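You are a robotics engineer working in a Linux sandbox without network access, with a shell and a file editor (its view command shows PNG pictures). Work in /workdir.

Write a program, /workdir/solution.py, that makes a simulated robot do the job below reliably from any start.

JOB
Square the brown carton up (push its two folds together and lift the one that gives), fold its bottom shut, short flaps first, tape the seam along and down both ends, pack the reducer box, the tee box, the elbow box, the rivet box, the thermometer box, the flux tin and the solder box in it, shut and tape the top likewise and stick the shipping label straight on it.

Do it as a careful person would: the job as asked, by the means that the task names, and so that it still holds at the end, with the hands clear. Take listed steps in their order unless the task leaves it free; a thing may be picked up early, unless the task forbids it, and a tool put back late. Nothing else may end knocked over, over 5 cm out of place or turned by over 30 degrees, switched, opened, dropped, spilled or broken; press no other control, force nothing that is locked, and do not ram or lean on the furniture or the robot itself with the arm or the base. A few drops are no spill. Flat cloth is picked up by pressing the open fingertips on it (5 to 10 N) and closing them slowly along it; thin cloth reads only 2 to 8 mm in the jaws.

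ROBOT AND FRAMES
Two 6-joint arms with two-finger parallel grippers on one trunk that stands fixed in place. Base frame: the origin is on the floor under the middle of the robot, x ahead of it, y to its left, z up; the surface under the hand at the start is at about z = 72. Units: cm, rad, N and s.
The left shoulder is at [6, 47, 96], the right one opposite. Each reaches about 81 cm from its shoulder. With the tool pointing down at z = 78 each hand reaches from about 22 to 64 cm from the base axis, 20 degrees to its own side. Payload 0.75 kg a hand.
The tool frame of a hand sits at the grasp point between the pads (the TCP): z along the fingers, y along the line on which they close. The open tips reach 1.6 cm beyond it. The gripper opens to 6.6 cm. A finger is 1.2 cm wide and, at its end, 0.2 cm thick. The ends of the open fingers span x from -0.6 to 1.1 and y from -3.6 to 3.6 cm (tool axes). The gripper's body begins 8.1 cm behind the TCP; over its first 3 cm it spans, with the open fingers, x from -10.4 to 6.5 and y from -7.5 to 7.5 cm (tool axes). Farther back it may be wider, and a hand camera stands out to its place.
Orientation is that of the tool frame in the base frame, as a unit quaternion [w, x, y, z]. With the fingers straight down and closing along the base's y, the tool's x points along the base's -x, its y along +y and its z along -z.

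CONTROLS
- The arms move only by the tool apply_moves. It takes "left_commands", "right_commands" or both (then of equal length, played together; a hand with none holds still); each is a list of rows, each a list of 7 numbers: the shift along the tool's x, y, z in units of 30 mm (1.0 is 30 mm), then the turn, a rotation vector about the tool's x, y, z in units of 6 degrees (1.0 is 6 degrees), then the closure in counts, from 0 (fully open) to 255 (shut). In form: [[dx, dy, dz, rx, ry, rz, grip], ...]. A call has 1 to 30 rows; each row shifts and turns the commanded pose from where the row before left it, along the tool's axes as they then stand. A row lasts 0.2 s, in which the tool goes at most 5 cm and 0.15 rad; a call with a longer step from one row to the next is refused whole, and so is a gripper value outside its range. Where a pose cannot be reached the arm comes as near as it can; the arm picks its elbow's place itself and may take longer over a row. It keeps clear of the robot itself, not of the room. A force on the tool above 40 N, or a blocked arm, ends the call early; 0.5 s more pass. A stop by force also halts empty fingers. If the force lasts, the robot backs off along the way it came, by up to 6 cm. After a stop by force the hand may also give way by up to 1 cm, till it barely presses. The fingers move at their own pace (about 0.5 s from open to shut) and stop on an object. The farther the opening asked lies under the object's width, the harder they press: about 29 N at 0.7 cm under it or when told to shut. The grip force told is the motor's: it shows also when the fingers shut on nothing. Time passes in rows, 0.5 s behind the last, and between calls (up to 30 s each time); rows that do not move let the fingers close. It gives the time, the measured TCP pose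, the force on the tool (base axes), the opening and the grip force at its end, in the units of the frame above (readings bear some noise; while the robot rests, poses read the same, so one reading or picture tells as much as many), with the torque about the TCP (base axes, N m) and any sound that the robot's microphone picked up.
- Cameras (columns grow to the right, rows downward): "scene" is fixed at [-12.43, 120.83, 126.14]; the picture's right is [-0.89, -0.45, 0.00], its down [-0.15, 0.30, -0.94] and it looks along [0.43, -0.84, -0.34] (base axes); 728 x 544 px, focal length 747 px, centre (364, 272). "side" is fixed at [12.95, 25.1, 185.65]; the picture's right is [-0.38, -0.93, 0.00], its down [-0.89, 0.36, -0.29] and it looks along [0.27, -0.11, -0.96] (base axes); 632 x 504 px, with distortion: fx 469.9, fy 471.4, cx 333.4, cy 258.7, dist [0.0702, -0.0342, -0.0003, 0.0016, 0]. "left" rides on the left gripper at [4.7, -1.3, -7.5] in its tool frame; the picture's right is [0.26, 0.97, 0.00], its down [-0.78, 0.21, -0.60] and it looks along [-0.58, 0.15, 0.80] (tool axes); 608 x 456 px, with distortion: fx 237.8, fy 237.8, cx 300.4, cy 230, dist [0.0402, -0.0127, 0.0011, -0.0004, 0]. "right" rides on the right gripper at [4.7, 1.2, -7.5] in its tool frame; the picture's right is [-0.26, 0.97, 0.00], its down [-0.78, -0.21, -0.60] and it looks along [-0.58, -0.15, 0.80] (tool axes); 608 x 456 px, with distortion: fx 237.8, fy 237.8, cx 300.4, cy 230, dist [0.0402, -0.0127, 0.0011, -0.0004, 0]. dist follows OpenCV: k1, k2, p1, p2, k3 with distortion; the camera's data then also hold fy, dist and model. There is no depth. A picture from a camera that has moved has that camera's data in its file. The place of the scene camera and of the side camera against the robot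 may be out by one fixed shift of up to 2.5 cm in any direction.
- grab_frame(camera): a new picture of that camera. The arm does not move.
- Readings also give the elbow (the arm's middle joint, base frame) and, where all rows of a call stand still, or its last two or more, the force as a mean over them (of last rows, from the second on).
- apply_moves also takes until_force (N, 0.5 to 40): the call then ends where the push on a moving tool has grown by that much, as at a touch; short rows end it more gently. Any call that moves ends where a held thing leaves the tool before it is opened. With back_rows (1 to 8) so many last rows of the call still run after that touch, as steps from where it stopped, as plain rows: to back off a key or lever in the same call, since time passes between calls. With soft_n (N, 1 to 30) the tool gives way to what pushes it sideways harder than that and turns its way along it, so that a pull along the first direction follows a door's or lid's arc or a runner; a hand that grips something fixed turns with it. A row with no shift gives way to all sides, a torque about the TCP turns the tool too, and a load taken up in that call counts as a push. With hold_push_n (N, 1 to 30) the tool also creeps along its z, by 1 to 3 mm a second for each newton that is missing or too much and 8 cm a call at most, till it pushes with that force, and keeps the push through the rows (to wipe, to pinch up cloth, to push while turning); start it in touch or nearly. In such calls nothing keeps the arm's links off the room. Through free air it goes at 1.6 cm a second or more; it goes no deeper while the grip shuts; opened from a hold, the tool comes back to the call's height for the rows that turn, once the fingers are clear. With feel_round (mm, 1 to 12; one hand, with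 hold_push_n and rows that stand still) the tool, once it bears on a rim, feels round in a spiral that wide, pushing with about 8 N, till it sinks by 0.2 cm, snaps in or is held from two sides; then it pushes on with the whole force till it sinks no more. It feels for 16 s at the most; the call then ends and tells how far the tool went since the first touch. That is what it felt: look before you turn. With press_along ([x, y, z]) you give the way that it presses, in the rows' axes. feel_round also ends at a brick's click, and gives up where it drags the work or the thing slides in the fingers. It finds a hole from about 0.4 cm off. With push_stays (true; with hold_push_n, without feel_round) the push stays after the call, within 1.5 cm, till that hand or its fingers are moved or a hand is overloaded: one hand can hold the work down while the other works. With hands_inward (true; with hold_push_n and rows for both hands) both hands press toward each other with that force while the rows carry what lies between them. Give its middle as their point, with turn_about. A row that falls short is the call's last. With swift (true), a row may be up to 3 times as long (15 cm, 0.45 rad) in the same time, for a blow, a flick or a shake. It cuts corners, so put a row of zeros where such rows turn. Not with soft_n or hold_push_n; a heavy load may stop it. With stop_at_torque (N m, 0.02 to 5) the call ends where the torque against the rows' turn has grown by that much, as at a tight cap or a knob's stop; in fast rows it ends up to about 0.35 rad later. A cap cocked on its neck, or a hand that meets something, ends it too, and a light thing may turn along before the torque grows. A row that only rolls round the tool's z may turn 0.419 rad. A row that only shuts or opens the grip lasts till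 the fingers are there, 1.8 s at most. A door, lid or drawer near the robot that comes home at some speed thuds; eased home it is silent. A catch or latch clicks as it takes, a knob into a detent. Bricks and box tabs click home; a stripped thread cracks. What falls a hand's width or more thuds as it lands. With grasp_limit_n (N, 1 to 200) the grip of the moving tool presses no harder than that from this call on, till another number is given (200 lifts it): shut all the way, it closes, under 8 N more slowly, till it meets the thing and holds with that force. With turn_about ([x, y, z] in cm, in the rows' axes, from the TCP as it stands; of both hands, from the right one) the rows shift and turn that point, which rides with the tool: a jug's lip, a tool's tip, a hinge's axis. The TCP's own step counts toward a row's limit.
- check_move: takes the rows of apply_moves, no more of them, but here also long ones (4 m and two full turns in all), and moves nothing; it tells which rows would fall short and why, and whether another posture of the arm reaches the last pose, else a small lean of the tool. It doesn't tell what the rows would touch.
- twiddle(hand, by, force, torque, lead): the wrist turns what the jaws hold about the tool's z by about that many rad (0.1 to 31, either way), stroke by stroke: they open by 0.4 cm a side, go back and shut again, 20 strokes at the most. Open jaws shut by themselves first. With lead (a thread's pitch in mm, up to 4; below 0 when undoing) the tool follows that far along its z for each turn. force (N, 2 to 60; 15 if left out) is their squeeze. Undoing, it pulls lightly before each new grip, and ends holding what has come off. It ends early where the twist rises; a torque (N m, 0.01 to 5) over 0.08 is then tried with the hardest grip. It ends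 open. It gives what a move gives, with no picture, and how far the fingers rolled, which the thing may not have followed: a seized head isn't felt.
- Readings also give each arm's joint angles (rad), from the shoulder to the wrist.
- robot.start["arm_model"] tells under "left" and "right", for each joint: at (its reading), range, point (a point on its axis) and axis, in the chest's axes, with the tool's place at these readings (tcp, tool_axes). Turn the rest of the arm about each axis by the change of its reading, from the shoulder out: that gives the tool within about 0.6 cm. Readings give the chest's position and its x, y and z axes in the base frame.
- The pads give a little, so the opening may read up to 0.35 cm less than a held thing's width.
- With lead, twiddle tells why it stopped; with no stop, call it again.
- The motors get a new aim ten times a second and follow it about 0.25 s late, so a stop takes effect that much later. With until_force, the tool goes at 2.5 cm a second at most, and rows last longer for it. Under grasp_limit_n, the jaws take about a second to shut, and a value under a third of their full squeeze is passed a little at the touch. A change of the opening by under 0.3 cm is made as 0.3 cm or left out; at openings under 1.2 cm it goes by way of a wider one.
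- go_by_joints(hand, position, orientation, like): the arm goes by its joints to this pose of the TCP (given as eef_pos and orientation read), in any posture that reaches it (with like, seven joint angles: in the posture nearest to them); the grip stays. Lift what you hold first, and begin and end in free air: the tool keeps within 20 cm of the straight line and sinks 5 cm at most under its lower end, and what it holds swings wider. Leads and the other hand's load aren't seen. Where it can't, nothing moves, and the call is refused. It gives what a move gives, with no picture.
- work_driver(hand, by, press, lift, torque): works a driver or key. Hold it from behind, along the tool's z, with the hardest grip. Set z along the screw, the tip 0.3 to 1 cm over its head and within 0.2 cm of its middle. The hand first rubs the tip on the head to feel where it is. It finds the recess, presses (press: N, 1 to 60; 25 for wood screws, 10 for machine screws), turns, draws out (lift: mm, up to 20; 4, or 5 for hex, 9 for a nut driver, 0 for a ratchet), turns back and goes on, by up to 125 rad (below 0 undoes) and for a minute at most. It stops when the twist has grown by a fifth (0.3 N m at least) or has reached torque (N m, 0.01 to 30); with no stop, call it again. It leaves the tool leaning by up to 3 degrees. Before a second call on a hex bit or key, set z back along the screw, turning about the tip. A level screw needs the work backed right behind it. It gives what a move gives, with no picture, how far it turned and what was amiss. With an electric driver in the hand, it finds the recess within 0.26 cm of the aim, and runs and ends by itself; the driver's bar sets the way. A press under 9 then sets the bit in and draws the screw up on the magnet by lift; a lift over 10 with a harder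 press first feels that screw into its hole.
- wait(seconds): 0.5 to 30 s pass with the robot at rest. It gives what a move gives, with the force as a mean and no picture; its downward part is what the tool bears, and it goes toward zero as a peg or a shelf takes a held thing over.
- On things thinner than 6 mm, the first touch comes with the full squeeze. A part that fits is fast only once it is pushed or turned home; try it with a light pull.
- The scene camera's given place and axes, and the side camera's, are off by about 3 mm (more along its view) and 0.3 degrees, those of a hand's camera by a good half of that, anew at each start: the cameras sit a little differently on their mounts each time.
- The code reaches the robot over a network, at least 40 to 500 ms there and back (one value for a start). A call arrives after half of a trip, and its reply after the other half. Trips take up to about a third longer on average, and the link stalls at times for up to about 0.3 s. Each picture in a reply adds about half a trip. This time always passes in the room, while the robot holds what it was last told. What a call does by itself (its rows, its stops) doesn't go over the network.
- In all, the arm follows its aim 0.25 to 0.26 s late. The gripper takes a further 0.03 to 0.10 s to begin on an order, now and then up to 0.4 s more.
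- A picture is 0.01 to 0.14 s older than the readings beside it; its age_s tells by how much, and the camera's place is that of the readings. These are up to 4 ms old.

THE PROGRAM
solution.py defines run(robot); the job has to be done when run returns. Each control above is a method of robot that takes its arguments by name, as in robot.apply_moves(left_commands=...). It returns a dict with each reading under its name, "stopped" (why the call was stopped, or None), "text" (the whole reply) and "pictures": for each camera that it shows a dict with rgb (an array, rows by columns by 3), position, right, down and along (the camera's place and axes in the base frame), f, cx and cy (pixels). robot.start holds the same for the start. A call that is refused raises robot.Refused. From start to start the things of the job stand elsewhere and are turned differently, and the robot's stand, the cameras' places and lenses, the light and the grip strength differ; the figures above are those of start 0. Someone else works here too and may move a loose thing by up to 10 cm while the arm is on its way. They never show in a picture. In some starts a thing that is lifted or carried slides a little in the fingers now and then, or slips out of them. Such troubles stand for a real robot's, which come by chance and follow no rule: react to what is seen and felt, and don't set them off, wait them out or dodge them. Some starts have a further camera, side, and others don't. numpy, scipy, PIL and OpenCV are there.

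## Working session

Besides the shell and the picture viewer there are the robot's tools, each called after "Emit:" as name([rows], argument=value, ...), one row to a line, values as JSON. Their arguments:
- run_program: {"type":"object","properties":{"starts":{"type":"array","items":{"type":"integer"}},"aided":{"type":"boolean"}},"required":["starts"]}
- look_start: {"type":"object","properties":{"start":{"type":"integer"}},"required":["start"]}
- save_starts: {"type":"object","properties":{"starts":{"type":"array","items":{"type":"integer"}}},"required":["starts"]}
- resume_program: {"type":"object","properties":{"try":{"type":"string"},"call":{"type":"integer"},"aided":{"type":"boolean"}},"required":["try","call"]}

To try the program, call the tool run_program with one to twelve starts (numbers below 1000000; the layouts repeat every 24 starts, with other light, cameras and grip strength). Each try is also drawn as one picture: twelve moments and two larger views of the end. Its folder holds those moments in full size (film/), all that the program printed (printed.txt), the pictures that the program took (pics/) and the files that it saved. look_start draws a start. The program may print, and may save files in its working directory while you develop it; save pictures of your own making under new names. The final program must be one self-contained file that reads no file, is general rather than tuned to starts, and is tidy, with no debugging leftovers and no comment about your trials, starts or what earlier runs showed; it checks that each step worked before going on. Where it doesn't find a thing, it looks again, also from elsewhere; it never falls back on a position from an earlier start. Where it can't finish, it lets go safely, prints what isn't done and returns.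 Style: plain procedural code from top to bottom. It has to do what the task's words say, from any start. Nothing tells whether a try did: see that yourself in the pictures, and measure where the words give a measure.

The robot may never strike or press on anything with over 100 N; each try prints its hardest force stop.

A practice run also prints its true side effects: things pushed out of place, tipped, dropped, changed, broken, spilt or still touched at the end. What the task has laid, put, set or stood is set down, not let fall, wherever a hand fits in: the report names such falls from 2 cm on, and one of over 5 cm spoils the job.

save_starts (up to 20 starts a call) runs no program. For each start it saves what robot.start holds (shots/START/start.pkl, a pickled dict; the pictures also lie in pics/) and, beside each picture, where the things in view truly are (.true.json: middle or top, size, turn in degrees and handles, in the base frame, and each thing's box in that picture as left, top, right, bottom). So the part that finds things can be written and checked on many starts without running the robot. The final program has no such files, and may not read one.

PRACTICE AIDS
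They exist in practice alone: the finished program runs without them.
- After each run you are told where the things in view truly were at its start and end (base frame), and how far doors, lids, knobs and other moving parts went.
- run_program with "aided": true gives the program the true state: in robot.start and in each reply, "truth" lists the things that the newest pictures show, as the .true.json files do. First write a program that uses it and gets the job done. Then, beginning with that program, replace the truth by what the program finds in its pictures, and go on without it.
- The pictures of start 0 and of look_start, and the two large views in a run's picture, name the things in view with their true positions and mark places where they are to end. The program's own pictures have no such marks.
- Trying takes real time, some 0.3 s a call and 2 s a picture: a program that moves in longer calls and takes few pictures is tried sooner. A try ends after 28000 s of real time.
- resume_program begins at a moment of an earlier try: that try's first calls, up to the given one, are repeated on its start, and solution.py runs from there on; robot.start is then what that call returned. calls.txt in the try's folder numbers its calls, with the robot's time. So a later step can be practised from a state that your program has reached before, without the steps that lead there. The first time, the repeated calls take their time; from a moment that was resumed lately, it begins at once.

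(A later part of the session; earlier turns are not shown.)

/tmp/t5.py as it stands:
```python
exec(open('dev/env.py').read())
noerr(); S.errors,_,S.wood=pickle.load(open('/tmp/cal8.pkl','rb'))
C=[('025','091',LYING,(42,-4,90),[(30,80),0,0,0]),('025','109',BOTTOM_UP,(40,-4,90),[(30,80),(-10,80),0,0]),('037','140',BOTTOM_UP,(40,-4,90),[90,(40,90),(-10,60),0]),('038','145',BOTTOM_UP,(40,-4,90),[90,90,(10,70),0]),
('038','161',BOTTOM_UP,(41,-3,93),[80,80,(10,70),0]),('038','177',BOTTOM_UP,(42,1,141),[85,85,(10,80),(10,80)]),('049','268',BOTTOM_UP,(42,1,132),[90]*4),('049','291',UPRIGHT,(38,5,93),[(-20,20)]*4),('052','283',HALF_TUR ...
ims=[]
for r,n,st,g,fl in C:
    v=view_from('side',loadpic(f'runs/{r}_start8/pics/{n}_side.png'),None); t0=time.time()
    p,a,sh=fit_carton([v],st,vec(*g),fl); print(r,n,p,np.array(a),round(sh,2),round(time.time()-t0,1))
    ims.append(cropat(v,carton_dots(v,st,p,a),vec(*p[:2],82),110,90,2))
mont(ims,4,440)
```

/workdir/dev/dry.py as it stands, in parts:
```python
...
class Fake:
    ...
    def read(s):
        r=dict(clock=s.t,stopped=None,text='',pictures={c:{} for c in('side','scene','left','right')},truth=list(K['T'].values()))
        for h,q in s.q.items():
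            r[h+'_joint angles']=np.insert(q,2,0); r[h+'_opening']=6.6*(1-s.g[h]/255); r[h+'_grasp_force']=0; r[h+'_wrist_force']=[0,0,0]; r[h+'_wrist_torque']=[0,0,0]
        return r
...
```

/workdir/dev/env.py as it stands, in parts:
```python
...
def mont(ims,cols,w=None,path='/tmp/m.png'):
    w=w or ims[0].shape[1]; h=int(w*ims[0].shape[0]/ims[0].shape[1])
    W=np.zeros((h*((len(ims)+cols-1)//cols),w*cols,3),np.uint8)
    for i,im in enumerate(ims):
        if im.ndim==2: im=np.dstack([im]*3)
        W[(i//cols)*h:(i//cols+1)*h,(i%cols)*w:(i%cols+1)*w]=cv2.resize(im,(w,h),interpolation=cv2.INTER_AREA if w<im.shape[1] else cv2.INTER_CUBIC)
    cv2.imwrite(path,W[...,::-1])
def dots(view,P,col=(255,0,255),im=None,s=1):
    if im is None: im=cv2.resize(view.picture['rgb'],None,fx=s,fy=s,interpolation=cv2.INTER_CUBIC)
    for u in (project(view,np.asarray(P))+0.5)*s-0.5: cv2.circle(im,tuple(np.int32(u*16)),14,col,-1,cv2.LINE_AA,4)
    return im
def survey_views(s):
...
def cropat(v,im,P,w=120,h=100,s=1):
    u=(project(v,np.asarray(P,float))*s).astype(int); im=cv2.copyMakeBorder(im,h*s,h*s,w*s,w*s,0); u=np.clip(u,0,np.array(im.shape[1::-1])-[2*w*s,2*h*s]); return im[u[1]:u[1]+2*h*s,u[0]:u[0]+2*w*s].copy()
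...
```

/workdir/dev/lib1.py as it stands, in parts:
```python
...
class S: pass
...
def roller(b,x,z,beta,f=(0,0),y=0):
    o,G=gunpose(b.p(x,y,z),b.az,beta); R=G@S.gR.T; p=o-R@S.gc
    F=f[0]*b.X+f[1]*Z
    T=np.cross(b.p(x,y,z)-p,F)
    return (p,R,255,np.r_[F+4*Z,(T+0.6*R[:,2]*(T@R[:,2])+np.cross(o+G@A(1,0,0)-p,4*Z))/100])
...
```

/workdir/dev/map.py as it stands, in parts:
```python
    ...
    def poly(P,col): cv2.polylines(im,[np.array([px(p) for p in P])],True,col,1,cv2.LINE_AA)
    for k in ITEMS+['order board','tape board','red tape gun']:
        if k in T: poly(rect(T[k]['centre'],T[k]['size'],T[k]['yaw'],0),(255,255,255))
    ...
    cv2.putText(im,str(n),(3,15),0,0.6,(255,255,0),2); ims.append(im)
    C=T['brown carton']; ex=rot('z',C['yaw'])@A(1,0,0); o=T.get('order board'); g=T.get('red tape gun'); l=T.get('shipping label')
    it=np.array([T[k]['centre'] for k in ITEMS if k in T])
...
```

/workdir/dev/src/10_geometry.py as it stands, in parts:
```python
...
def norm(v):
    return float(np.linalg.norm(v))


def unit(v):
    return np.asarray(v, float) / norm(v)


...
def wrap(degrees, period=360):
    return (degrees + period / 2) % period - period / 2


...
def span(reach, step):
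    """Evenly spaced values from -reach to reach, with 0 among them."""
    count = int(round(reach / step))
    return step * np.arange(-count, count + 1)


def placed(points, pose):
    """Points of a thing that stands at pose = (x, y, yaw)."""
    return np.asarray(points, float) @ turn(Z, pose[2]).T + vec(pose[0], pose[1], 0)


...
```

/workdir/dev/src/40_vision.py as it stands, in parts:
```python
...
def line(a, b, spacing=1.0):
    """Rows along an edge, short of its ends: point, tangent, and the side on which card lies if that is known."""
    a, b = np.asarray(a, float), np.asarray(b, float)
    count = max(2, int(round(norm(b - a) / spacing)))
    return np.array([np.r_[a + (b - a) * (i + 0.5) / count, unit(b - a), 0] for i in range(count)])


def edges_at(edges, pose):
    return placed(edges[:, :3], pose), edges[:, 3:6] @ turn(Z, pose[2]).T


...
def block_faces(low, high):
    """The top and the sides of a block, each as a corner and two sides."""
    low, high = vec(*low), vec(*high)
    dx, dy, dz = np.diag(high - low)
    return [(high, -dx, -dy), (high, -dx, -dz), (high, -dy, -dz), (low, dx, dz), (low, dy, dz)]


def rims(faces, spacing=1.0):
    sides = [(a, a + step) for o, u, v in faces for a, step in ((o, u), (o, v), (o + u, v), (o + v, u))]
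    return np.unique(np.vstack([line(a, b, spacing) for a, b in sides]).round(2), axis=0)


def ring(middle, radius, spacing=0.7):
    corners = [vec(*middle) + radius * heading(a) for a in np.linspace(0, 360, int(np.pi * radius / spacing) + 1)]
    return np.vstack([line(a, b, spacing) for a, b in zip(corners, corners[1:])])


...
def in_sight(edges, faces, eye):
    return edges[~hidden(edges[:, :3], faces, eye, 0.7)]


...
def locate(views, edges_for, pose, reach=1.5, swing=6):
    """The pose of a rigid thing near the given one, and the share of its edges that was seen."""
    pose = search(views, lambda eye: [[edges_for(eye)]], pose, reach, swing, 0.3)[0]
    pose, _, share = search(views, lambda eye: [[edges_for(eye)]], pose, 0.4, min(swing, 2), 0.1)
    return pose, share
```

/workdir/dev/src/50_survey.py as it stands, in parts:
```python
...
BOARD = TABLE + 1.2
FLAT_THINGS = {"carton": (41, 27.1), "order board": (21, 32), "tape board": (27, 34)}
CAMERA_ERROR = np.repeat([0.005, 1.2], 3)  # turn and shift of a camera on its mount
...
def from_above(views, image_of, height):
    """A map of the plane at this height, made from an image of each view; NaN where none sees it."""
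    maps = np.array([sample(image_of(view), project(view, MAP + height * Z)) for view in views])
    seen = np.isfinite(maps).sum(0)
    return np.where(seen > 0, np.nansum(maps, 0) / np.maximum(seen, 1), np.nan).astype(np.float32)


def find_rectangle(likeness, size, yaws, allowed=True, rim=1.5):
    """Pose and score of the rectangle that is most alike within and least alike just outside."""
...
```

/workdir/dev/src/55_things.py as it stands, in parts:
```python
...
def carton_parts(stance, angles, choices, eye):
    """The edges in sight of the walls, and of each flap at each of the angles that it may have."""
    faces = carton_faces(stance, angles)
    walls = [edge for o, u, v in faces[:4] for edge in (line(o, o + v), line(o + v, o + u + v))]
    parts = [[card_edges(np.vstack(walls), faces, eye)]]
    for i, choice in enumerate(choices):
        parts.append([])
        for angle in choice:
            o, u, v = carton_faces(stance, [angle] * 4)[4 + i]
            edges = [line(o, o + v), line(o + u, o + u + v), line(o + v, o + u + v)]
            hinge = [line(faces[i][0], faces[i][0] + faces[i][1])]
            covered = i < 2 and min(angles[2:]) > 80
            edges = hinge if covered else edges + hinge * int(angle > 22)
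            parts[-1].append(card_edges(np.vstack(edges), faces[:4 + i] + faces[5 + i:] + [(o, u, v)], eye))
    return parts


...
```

```bash
cd /workdir; python3 - <<'E'
s=open('dev/src/55_things.py').read()
s=s.replace("edges + hinge * int(angle > 22)","edges + hinge * int(angle > 22 and broad)").replace('''            covered = i < 2''','''            broad = abs(unit(np.cross(u, v)) @ unit(o + u / 2 - eye)) > 0.15
            covered = i < 2''')
s+='''
# Colours as light, warmth and green, measured from those of the table.
COLOURS = [("blue", -0.15, -0.9, 0.09), ("green", -0.15, -0.42, 0.26), ("yellow", -0.08, 0.45, 0.25),
           ("red", -0.05, 0.15, -0.2), ("red", -0.45, 0.55, -0.45), ("white", 0.28, -0.4, 0.03),
           ("orange", -0.15, 0.55, 0.02), ("black", -0.5, -0.42, 0.02), ("black", -1.1, -0.45, 0.02),
           ("board", -0.25, -0.44, 0.08), ("board", -0.5, -0.42, 0.1), ("brown", 0, 0, 0.02), ("brown", -0.45, 0.1, 0.02)]
ITEMS = {"reducer box": ("blue", 7.2, 4.6, 4.0), "tee box": ("green", 7.0, 4.4, 3.2),
         "elbow box": ("yellow", 6.6, 4.2, 2.8), "rivet box": ("red", 5.2, 3.6, 2.6),
         "thermometer box": ("white", 7.4, 4.4, 3.0), "flux tin": ("orange", 4.4, 4.4, 2.8),
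         "solder box": ("black", 4.8, 4.4, 3.6)}


def coloured(view, colour):
    """1 where the picture has this colour."""
    image = np.dstack([view.light, view.warmth, view.green]) - S.wood[view.camera].astype(np.float32)
    gaps = [(((image - np.float32(known[1:])) * np.float32([1, 1, 3])) ** 2).sum(2) for known in COLOURS]
    return np.float32([known[0] == colour for known in COLOURS])[np.argmin(gaps, 0)]


def near(place, reach):
    return np.linalg.norm(MAP[..., :2] - place[:2], axis=-1) < reach


def item_edges(name, eye):
    _, length, width, height = ITEMS[name]
    if name == "flux tin":
        return ring((0, 0, BOARD + height), width / 2, 0.3)
    faces = block_faces((-length / 2, -width / 2, BOARD), (length / 2, width / 2, BOARD + height))
    return in_sight(rims(faces, 0.4), faces, eye)


def find_item(name, views, place, reach):
    """The pose of an item within reach of a place, or None."""
    colour, length, width, height = ITEMS[name]
    likeness = from_above(views, lambda view: coloured(view, colour), BOARD + height - 0.4)
    pose, score = find_rectangle(likeness, (length, width), range(0, 180, 6), near(place, reach), 1.2)
    if score < 0.25:
        return None
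    swing = 50 if length - width < 1 else 12
    pose, share = locate(views, lambda eye: item_edges(name, eye), pose, 1.2, swing * (name != "flux tin"))
    note("   found", name, pose, round(score, 2), round(share, 2))  #D
    return pose if share > 0.3 else None


# The gun's own axes run along its handle to the roller, toward its roll, and along the roller.
ROLLER, ROLL, HANDLE = vec(14.2, -5.1, 0), vec(3.8, 0.9, 0), vec(-9.15, -1.8, 0)
GUN_LIES = BOARD + 2.9


def gun_edges(eye):
    handle = [line(vec(-15, side, GUN_LIES + 1.5), vec(-4, side, GUN_LIES + 1.5), 0.5) for side in (-2.9, -0.7)]
    return np.vstack([ring(ROLL + (GUN_LIES + 2.6) * Z, radius, 0.5) for radius in (5.35, 3.3)] + handle)


def find_gun(views, place, reach):
    """The pose of the tape gun lying on its side within reach of a place, or None."""
    red = from_above(views, lambda view: coloured(view, "red"), GUN_LIES + 1)
    pose, score = find_rectangle(red, (12, 2.6), range(-60, 75, 4), near(place[:2] + HANDLE[:2], reach), 1.2)
    if score < 0.4:
        return None
    pose[:2] = placed(-HANDLE, pose)[:2]
    pose, share = locate(views, gun_edges, pose, 2.1, 8)
    note("   found gun", pose, round(score, 2), round(share, 2))  #D
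    return pose if share > 0.3 else None


LABEL_SIZE, LABEL_LIES = vec(11.4, 7.6), BOARD + 7.5


def find_label(views, place, reach, height):
    """The pose of the label at this height within reach of a place, or None."""
    white = from_above(views, lambda view: coloured(view, "white"), height)
    pose, score = find_rectangle(white, LABEL_SIZE, place[2] + span(48, 4), near(place, reach), 1.0)
    if score < 0.3:
        return None
    edges = rims(block_faces((*-LABEL_SIZE / 2, height - 1), (*LABEL_SIZE / 2, height))[:1], 0.5)
    pose, share = locate(views, lambda eye: edges, pose, 1.2, 6)
    note("   found label", pose, round(score, 2), round(share, 2))  #D
    return pose if share > 0.3 else None

'''
open('dev/src/55_things.py','w').write(s)
E
python3 /tmp/t5.py | cut -c1-60 | sed -n '1p;3,5p;11p'
cat > /tmp/t8.py <<'E'
exec(open('dev/env.py').read())
LOG=[]
def note(*a): LOG.append(a[-2:])
ims=[]
for s in (8,11,22,1,3,5,14,17):
    S.errors,th,S.wood=pickle.load(open(f'/tmp/cal{s}.pkl','rb')); V,T=survey_views(s); t0=time.time(); out=''
    def err(k,p,o=0):
        if p is None: return f' {k[:5]} NONE'
        e=p-np.r_[T[k]['centre'][:2],T[k]['yaw']+o]; return f' {k[:5]}({e[0]:.1f} {e[1]:.1f} {wrap(e[2],180):.0f}|{LOG[-1][0]:.1f} {LOG[-1][1]:.1f})'
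    for k in ITEMS: out+=err(k,find_item(k,[V[-2]],th['order board'],24))
    tb=th['tape board']
    for v in(V[-2],V[10]):
        g=find_gun([v],tb,20); out+='\n      '+err('red tape gun',g); l=find_label([v],tb+vec(0,0,90),22,LABEL_LIES); out+=err('shipping label',l,90)
    print(s,out,round(time.time()-t0,1))
    if s in(8,11,3) and g is not None: ims.append(cropat(v,dots(v,edges_at(gun_edges(0),g)[0],s=3),vec(*g[:2],78),130,100,3))
mont(ims,3,600)
E
python3 /tmp/t8.py
```

```text
025 091 [43.1  -4.25 91.4 ] [82.  0.  0.  0.] 0.76 0.2
037 140 [38.25 -4.15 83.6 ] [90. 46. -4.  0.] 0.4 0.4
038 145 [39.5 -3.5 91. ] [90. 90. 42.  0.] 0.48 0.3
038 161 [38.4 -4.  92. ] [80. 80. 52.  0.] 0.56 0.3
054 400 [35.   3.1 88.6] [ 85.  85.  54. -16.] 0.69 0.4
8  reduc(0.5 0.2 1|0.6 0.6) tee b(0.4 0.2 1|0.8 0.6) elbow(0.5 0.2 1|0.8 0.7) rivet(0.4 0.1 -0|0.8 0.7) therm(0.4 0.2 1|0.9 0.6) flux (0.4 0.3 71|0.7 0.8) solde NONE
       red t(0.5 0.5 -0|0.6 0.7) shipp(0.7 0.5 -2|0.7 0.5)
       red t(0.5 0.4 -1|0.8 0.5) shipp(0.6 0.5 -0|0.9 0.6) 2.8
11  reduc(0.3 0.5 -0|0.7 0.6) tee b(0.2 0.5 0|0.8 0.7) elbow(0.2 0.4 1|0.8 0.6) rivet(0.2 0.5 -1|0.8 0.6) therm(0.3 0.5 0|0.9 0.6) flux (0.2 0.4 -63|0.7 0.8) solde(-0.9 0.8 3|0.5 0.4)
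       red t(0.4 0.2 1|0.8 0.7) shipp(0.4 0.1 0|0.8 0.6)
       red t(0.3 0.1 2|0.8 0.5) shipp(0.5 0.3 1|0.9 0.7) 2.8
22  reduc(0.6 -0.3 0|0.6 0.6) tee b(0.7 -0.3 0|0.5 0.6) elbow(0.7 -0.4 0|0.6 0.6) rivet(1.7 -0.3 88|0.5 0.3) therm(0.6 -0.4 0|0.9 0.6) flux  NONE solde NONE
       red t(0.2 -0.1 0|0.7 0.7) shipp(0.3 -0.1 -1|0.7 0.6)
       red t(0.1 -0.2 0|0.8 0.6) shipp(0.0 -0.0 0|0.8 0.6) 2.9
1  reduc(-0.4 0.1 1|0.7 0.6) tee b(-0.3 0.2 1|0.8 0.7) elbow(-0.5 0.1 1|0.9 0.6) rivet(-0.4 0.3 1|0.8 0.7) therm NONE flux (-0.4 0.1 -20|0.3 0.8) solde NONE
       red t(0.0 0.2 1|0.8 0.6) shipp(0.4 0.2 1|0.9 0.7)
       red t(-0.1 0.3 -0|0.7 0.6) shipp(0.2 0.4 1|0.9 0.6) 2.9
3  reduc(0.0 0.3 1|0.6 0.6) tee b(-0.1 0.3 0|0.7 0.7) elbow(-0.1 0.2 0|0.8 0.6) rivet(0.0 0.3 -1|0.8 0.6) therm(-0.2 0.3 3|0.7 0.4) flux (-0.1 0.2 -15|0.7 0.8) solde(-0.2 0.3 -87|0.6 0.4)
       red t(0.1 0.2 0|0.8 0.7) shipp(0.4 0.0 0|0.9 0.6)
       red t(0.1 0.2 -1|0.7 0.5) shipp NONE 3.1
5  reduc(0.5 -0.6 -1|0.7 0.5) tee b(0.4 -0.5 -1|0.7 0.4) elbow(0.5 -0.5 -1|0.8 0.6) rivet(0.4 -0.4 -1|0.7 0.5) therm(0.3 -0.5 -1|0.8 0.5) flux (0.3 -0.6 72|0.7 0.8) solde(0.1 -0.6 -89|0.6 0.4)
       red t(-0.4 -0.1 -1|0.7 0.7) shipp(-0.5 -0.2 -1|0.7 0.6)
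       red t(-0.4 -0.2 -1|0.9 0.6) shipp(-0.4 -0.1 -1|0.9 0.7) 3.1
14  reduc(0.7 0.0 0|0.7 0.6) tee b(0.6 0.0 0|0.9 0.7) elbow(0.8 0.0 0|0.9 0.6) rivet(0.6 -0.1 0|0.8 0.7) therm(0.8 -0.1 0|0.9 0.6) flux (0.8 -0.0 -40|0.7 0.8) solde(0.7 -0.1 0|0.5 0.5)
       red t(0.5 0.1 0|0.7 0.7) shipp(0.5 -0.1 -0|0.9 0.7)
       red t(0.2 -0.5 1|0.9 0.4) shipp(0.3 -0.1 -1|0.5 0.4) 3.0
17  reduc(-0.6 -0.1 -0|0.6 0.7) tee b(-0.5 -0.1 0|0.7 0.7) elbow(-0.6 0.0 0|0.8 0.6) rivet(-0.5 0.0 -1|0.8 0.7) therm(-0.5 -0.1 -0|0.8 0.5) flux  NONE solde NONE
       red t(-0.8 0.1 -0|0.8 0.7) shipp(-0.5 0.0 -1|0.8 0.7)
       red t(-0.7 0.1 -1|0.8 0.5) shipp(-0.6 0.1 -0|0.5 0.4) 2.8
```

View /tmp/m.png

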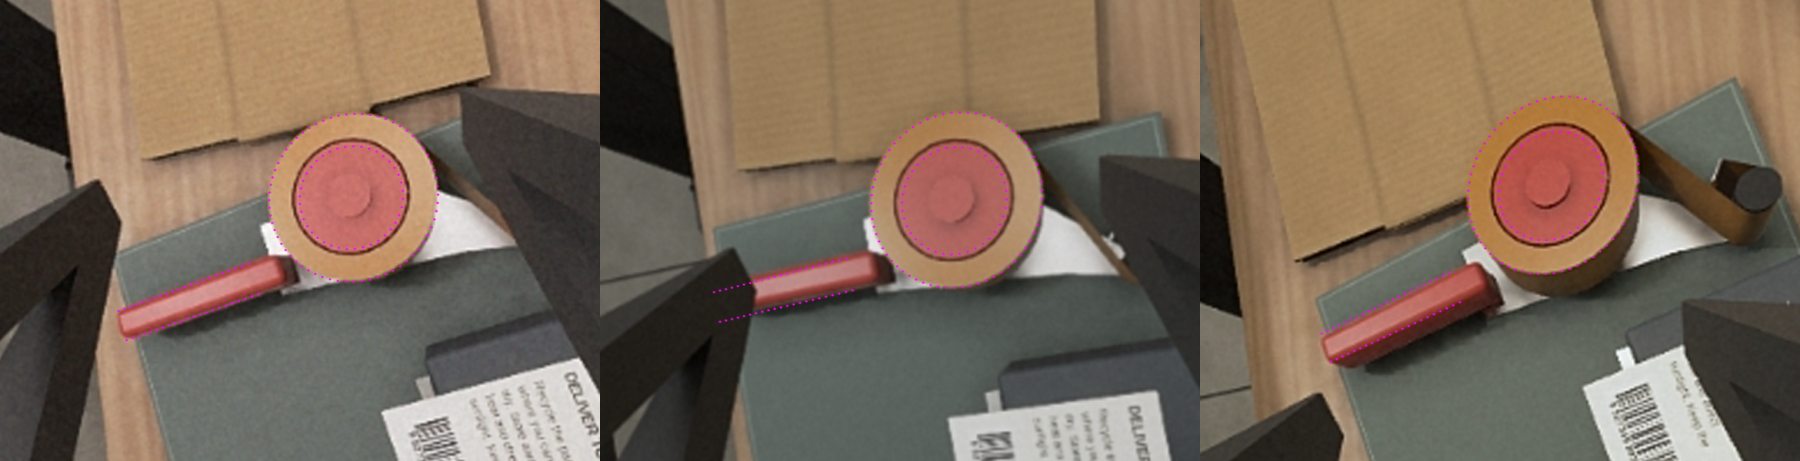

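```bash
cd /workdir; ls dev dev/src; wc dev/src/*
```

```text
dev:
cal0.py
cal1.py
crop.py
dry.py
e1.py
e10.py
e11.py
e12.py
e13.py
e14.py
e15.py
e16.py
e17.py
e18.py
e19.py
e2.py
e20.py
e21.py
e22.py
e23.py
e24.py
e25.py
e26.py
e27.py
e28.py
e29.py
e3.py
e30.py
e31.py
e32.py
e33.py
e34.py
e35.py
e36.py
e37.py
e38.py
e39.py
e4.py
e40.py
e5.py
e6.py
e7.py
e8.py
e9.py
env.py
guns.pkl
l.sh
last.sh
layouts.pkl
lib0.py
lib1.py
m.sh
map.py
mont.py
src
v.sh
vis0.py

dev/src:
10_geometry.py
20_arm.py
40_vision.py
50_survey.py
55_things.py
  110   370  2856 dev/src/10_geometry.py
   80   473  3098 dev/src/20_arm.py
  184  1301  9036 dev/src/40_vision.py
  189  1338 10382 dev/src/50_survey.py
  139  1095  7308 dev/src/55_things.py
  702  4577 32680 total
```

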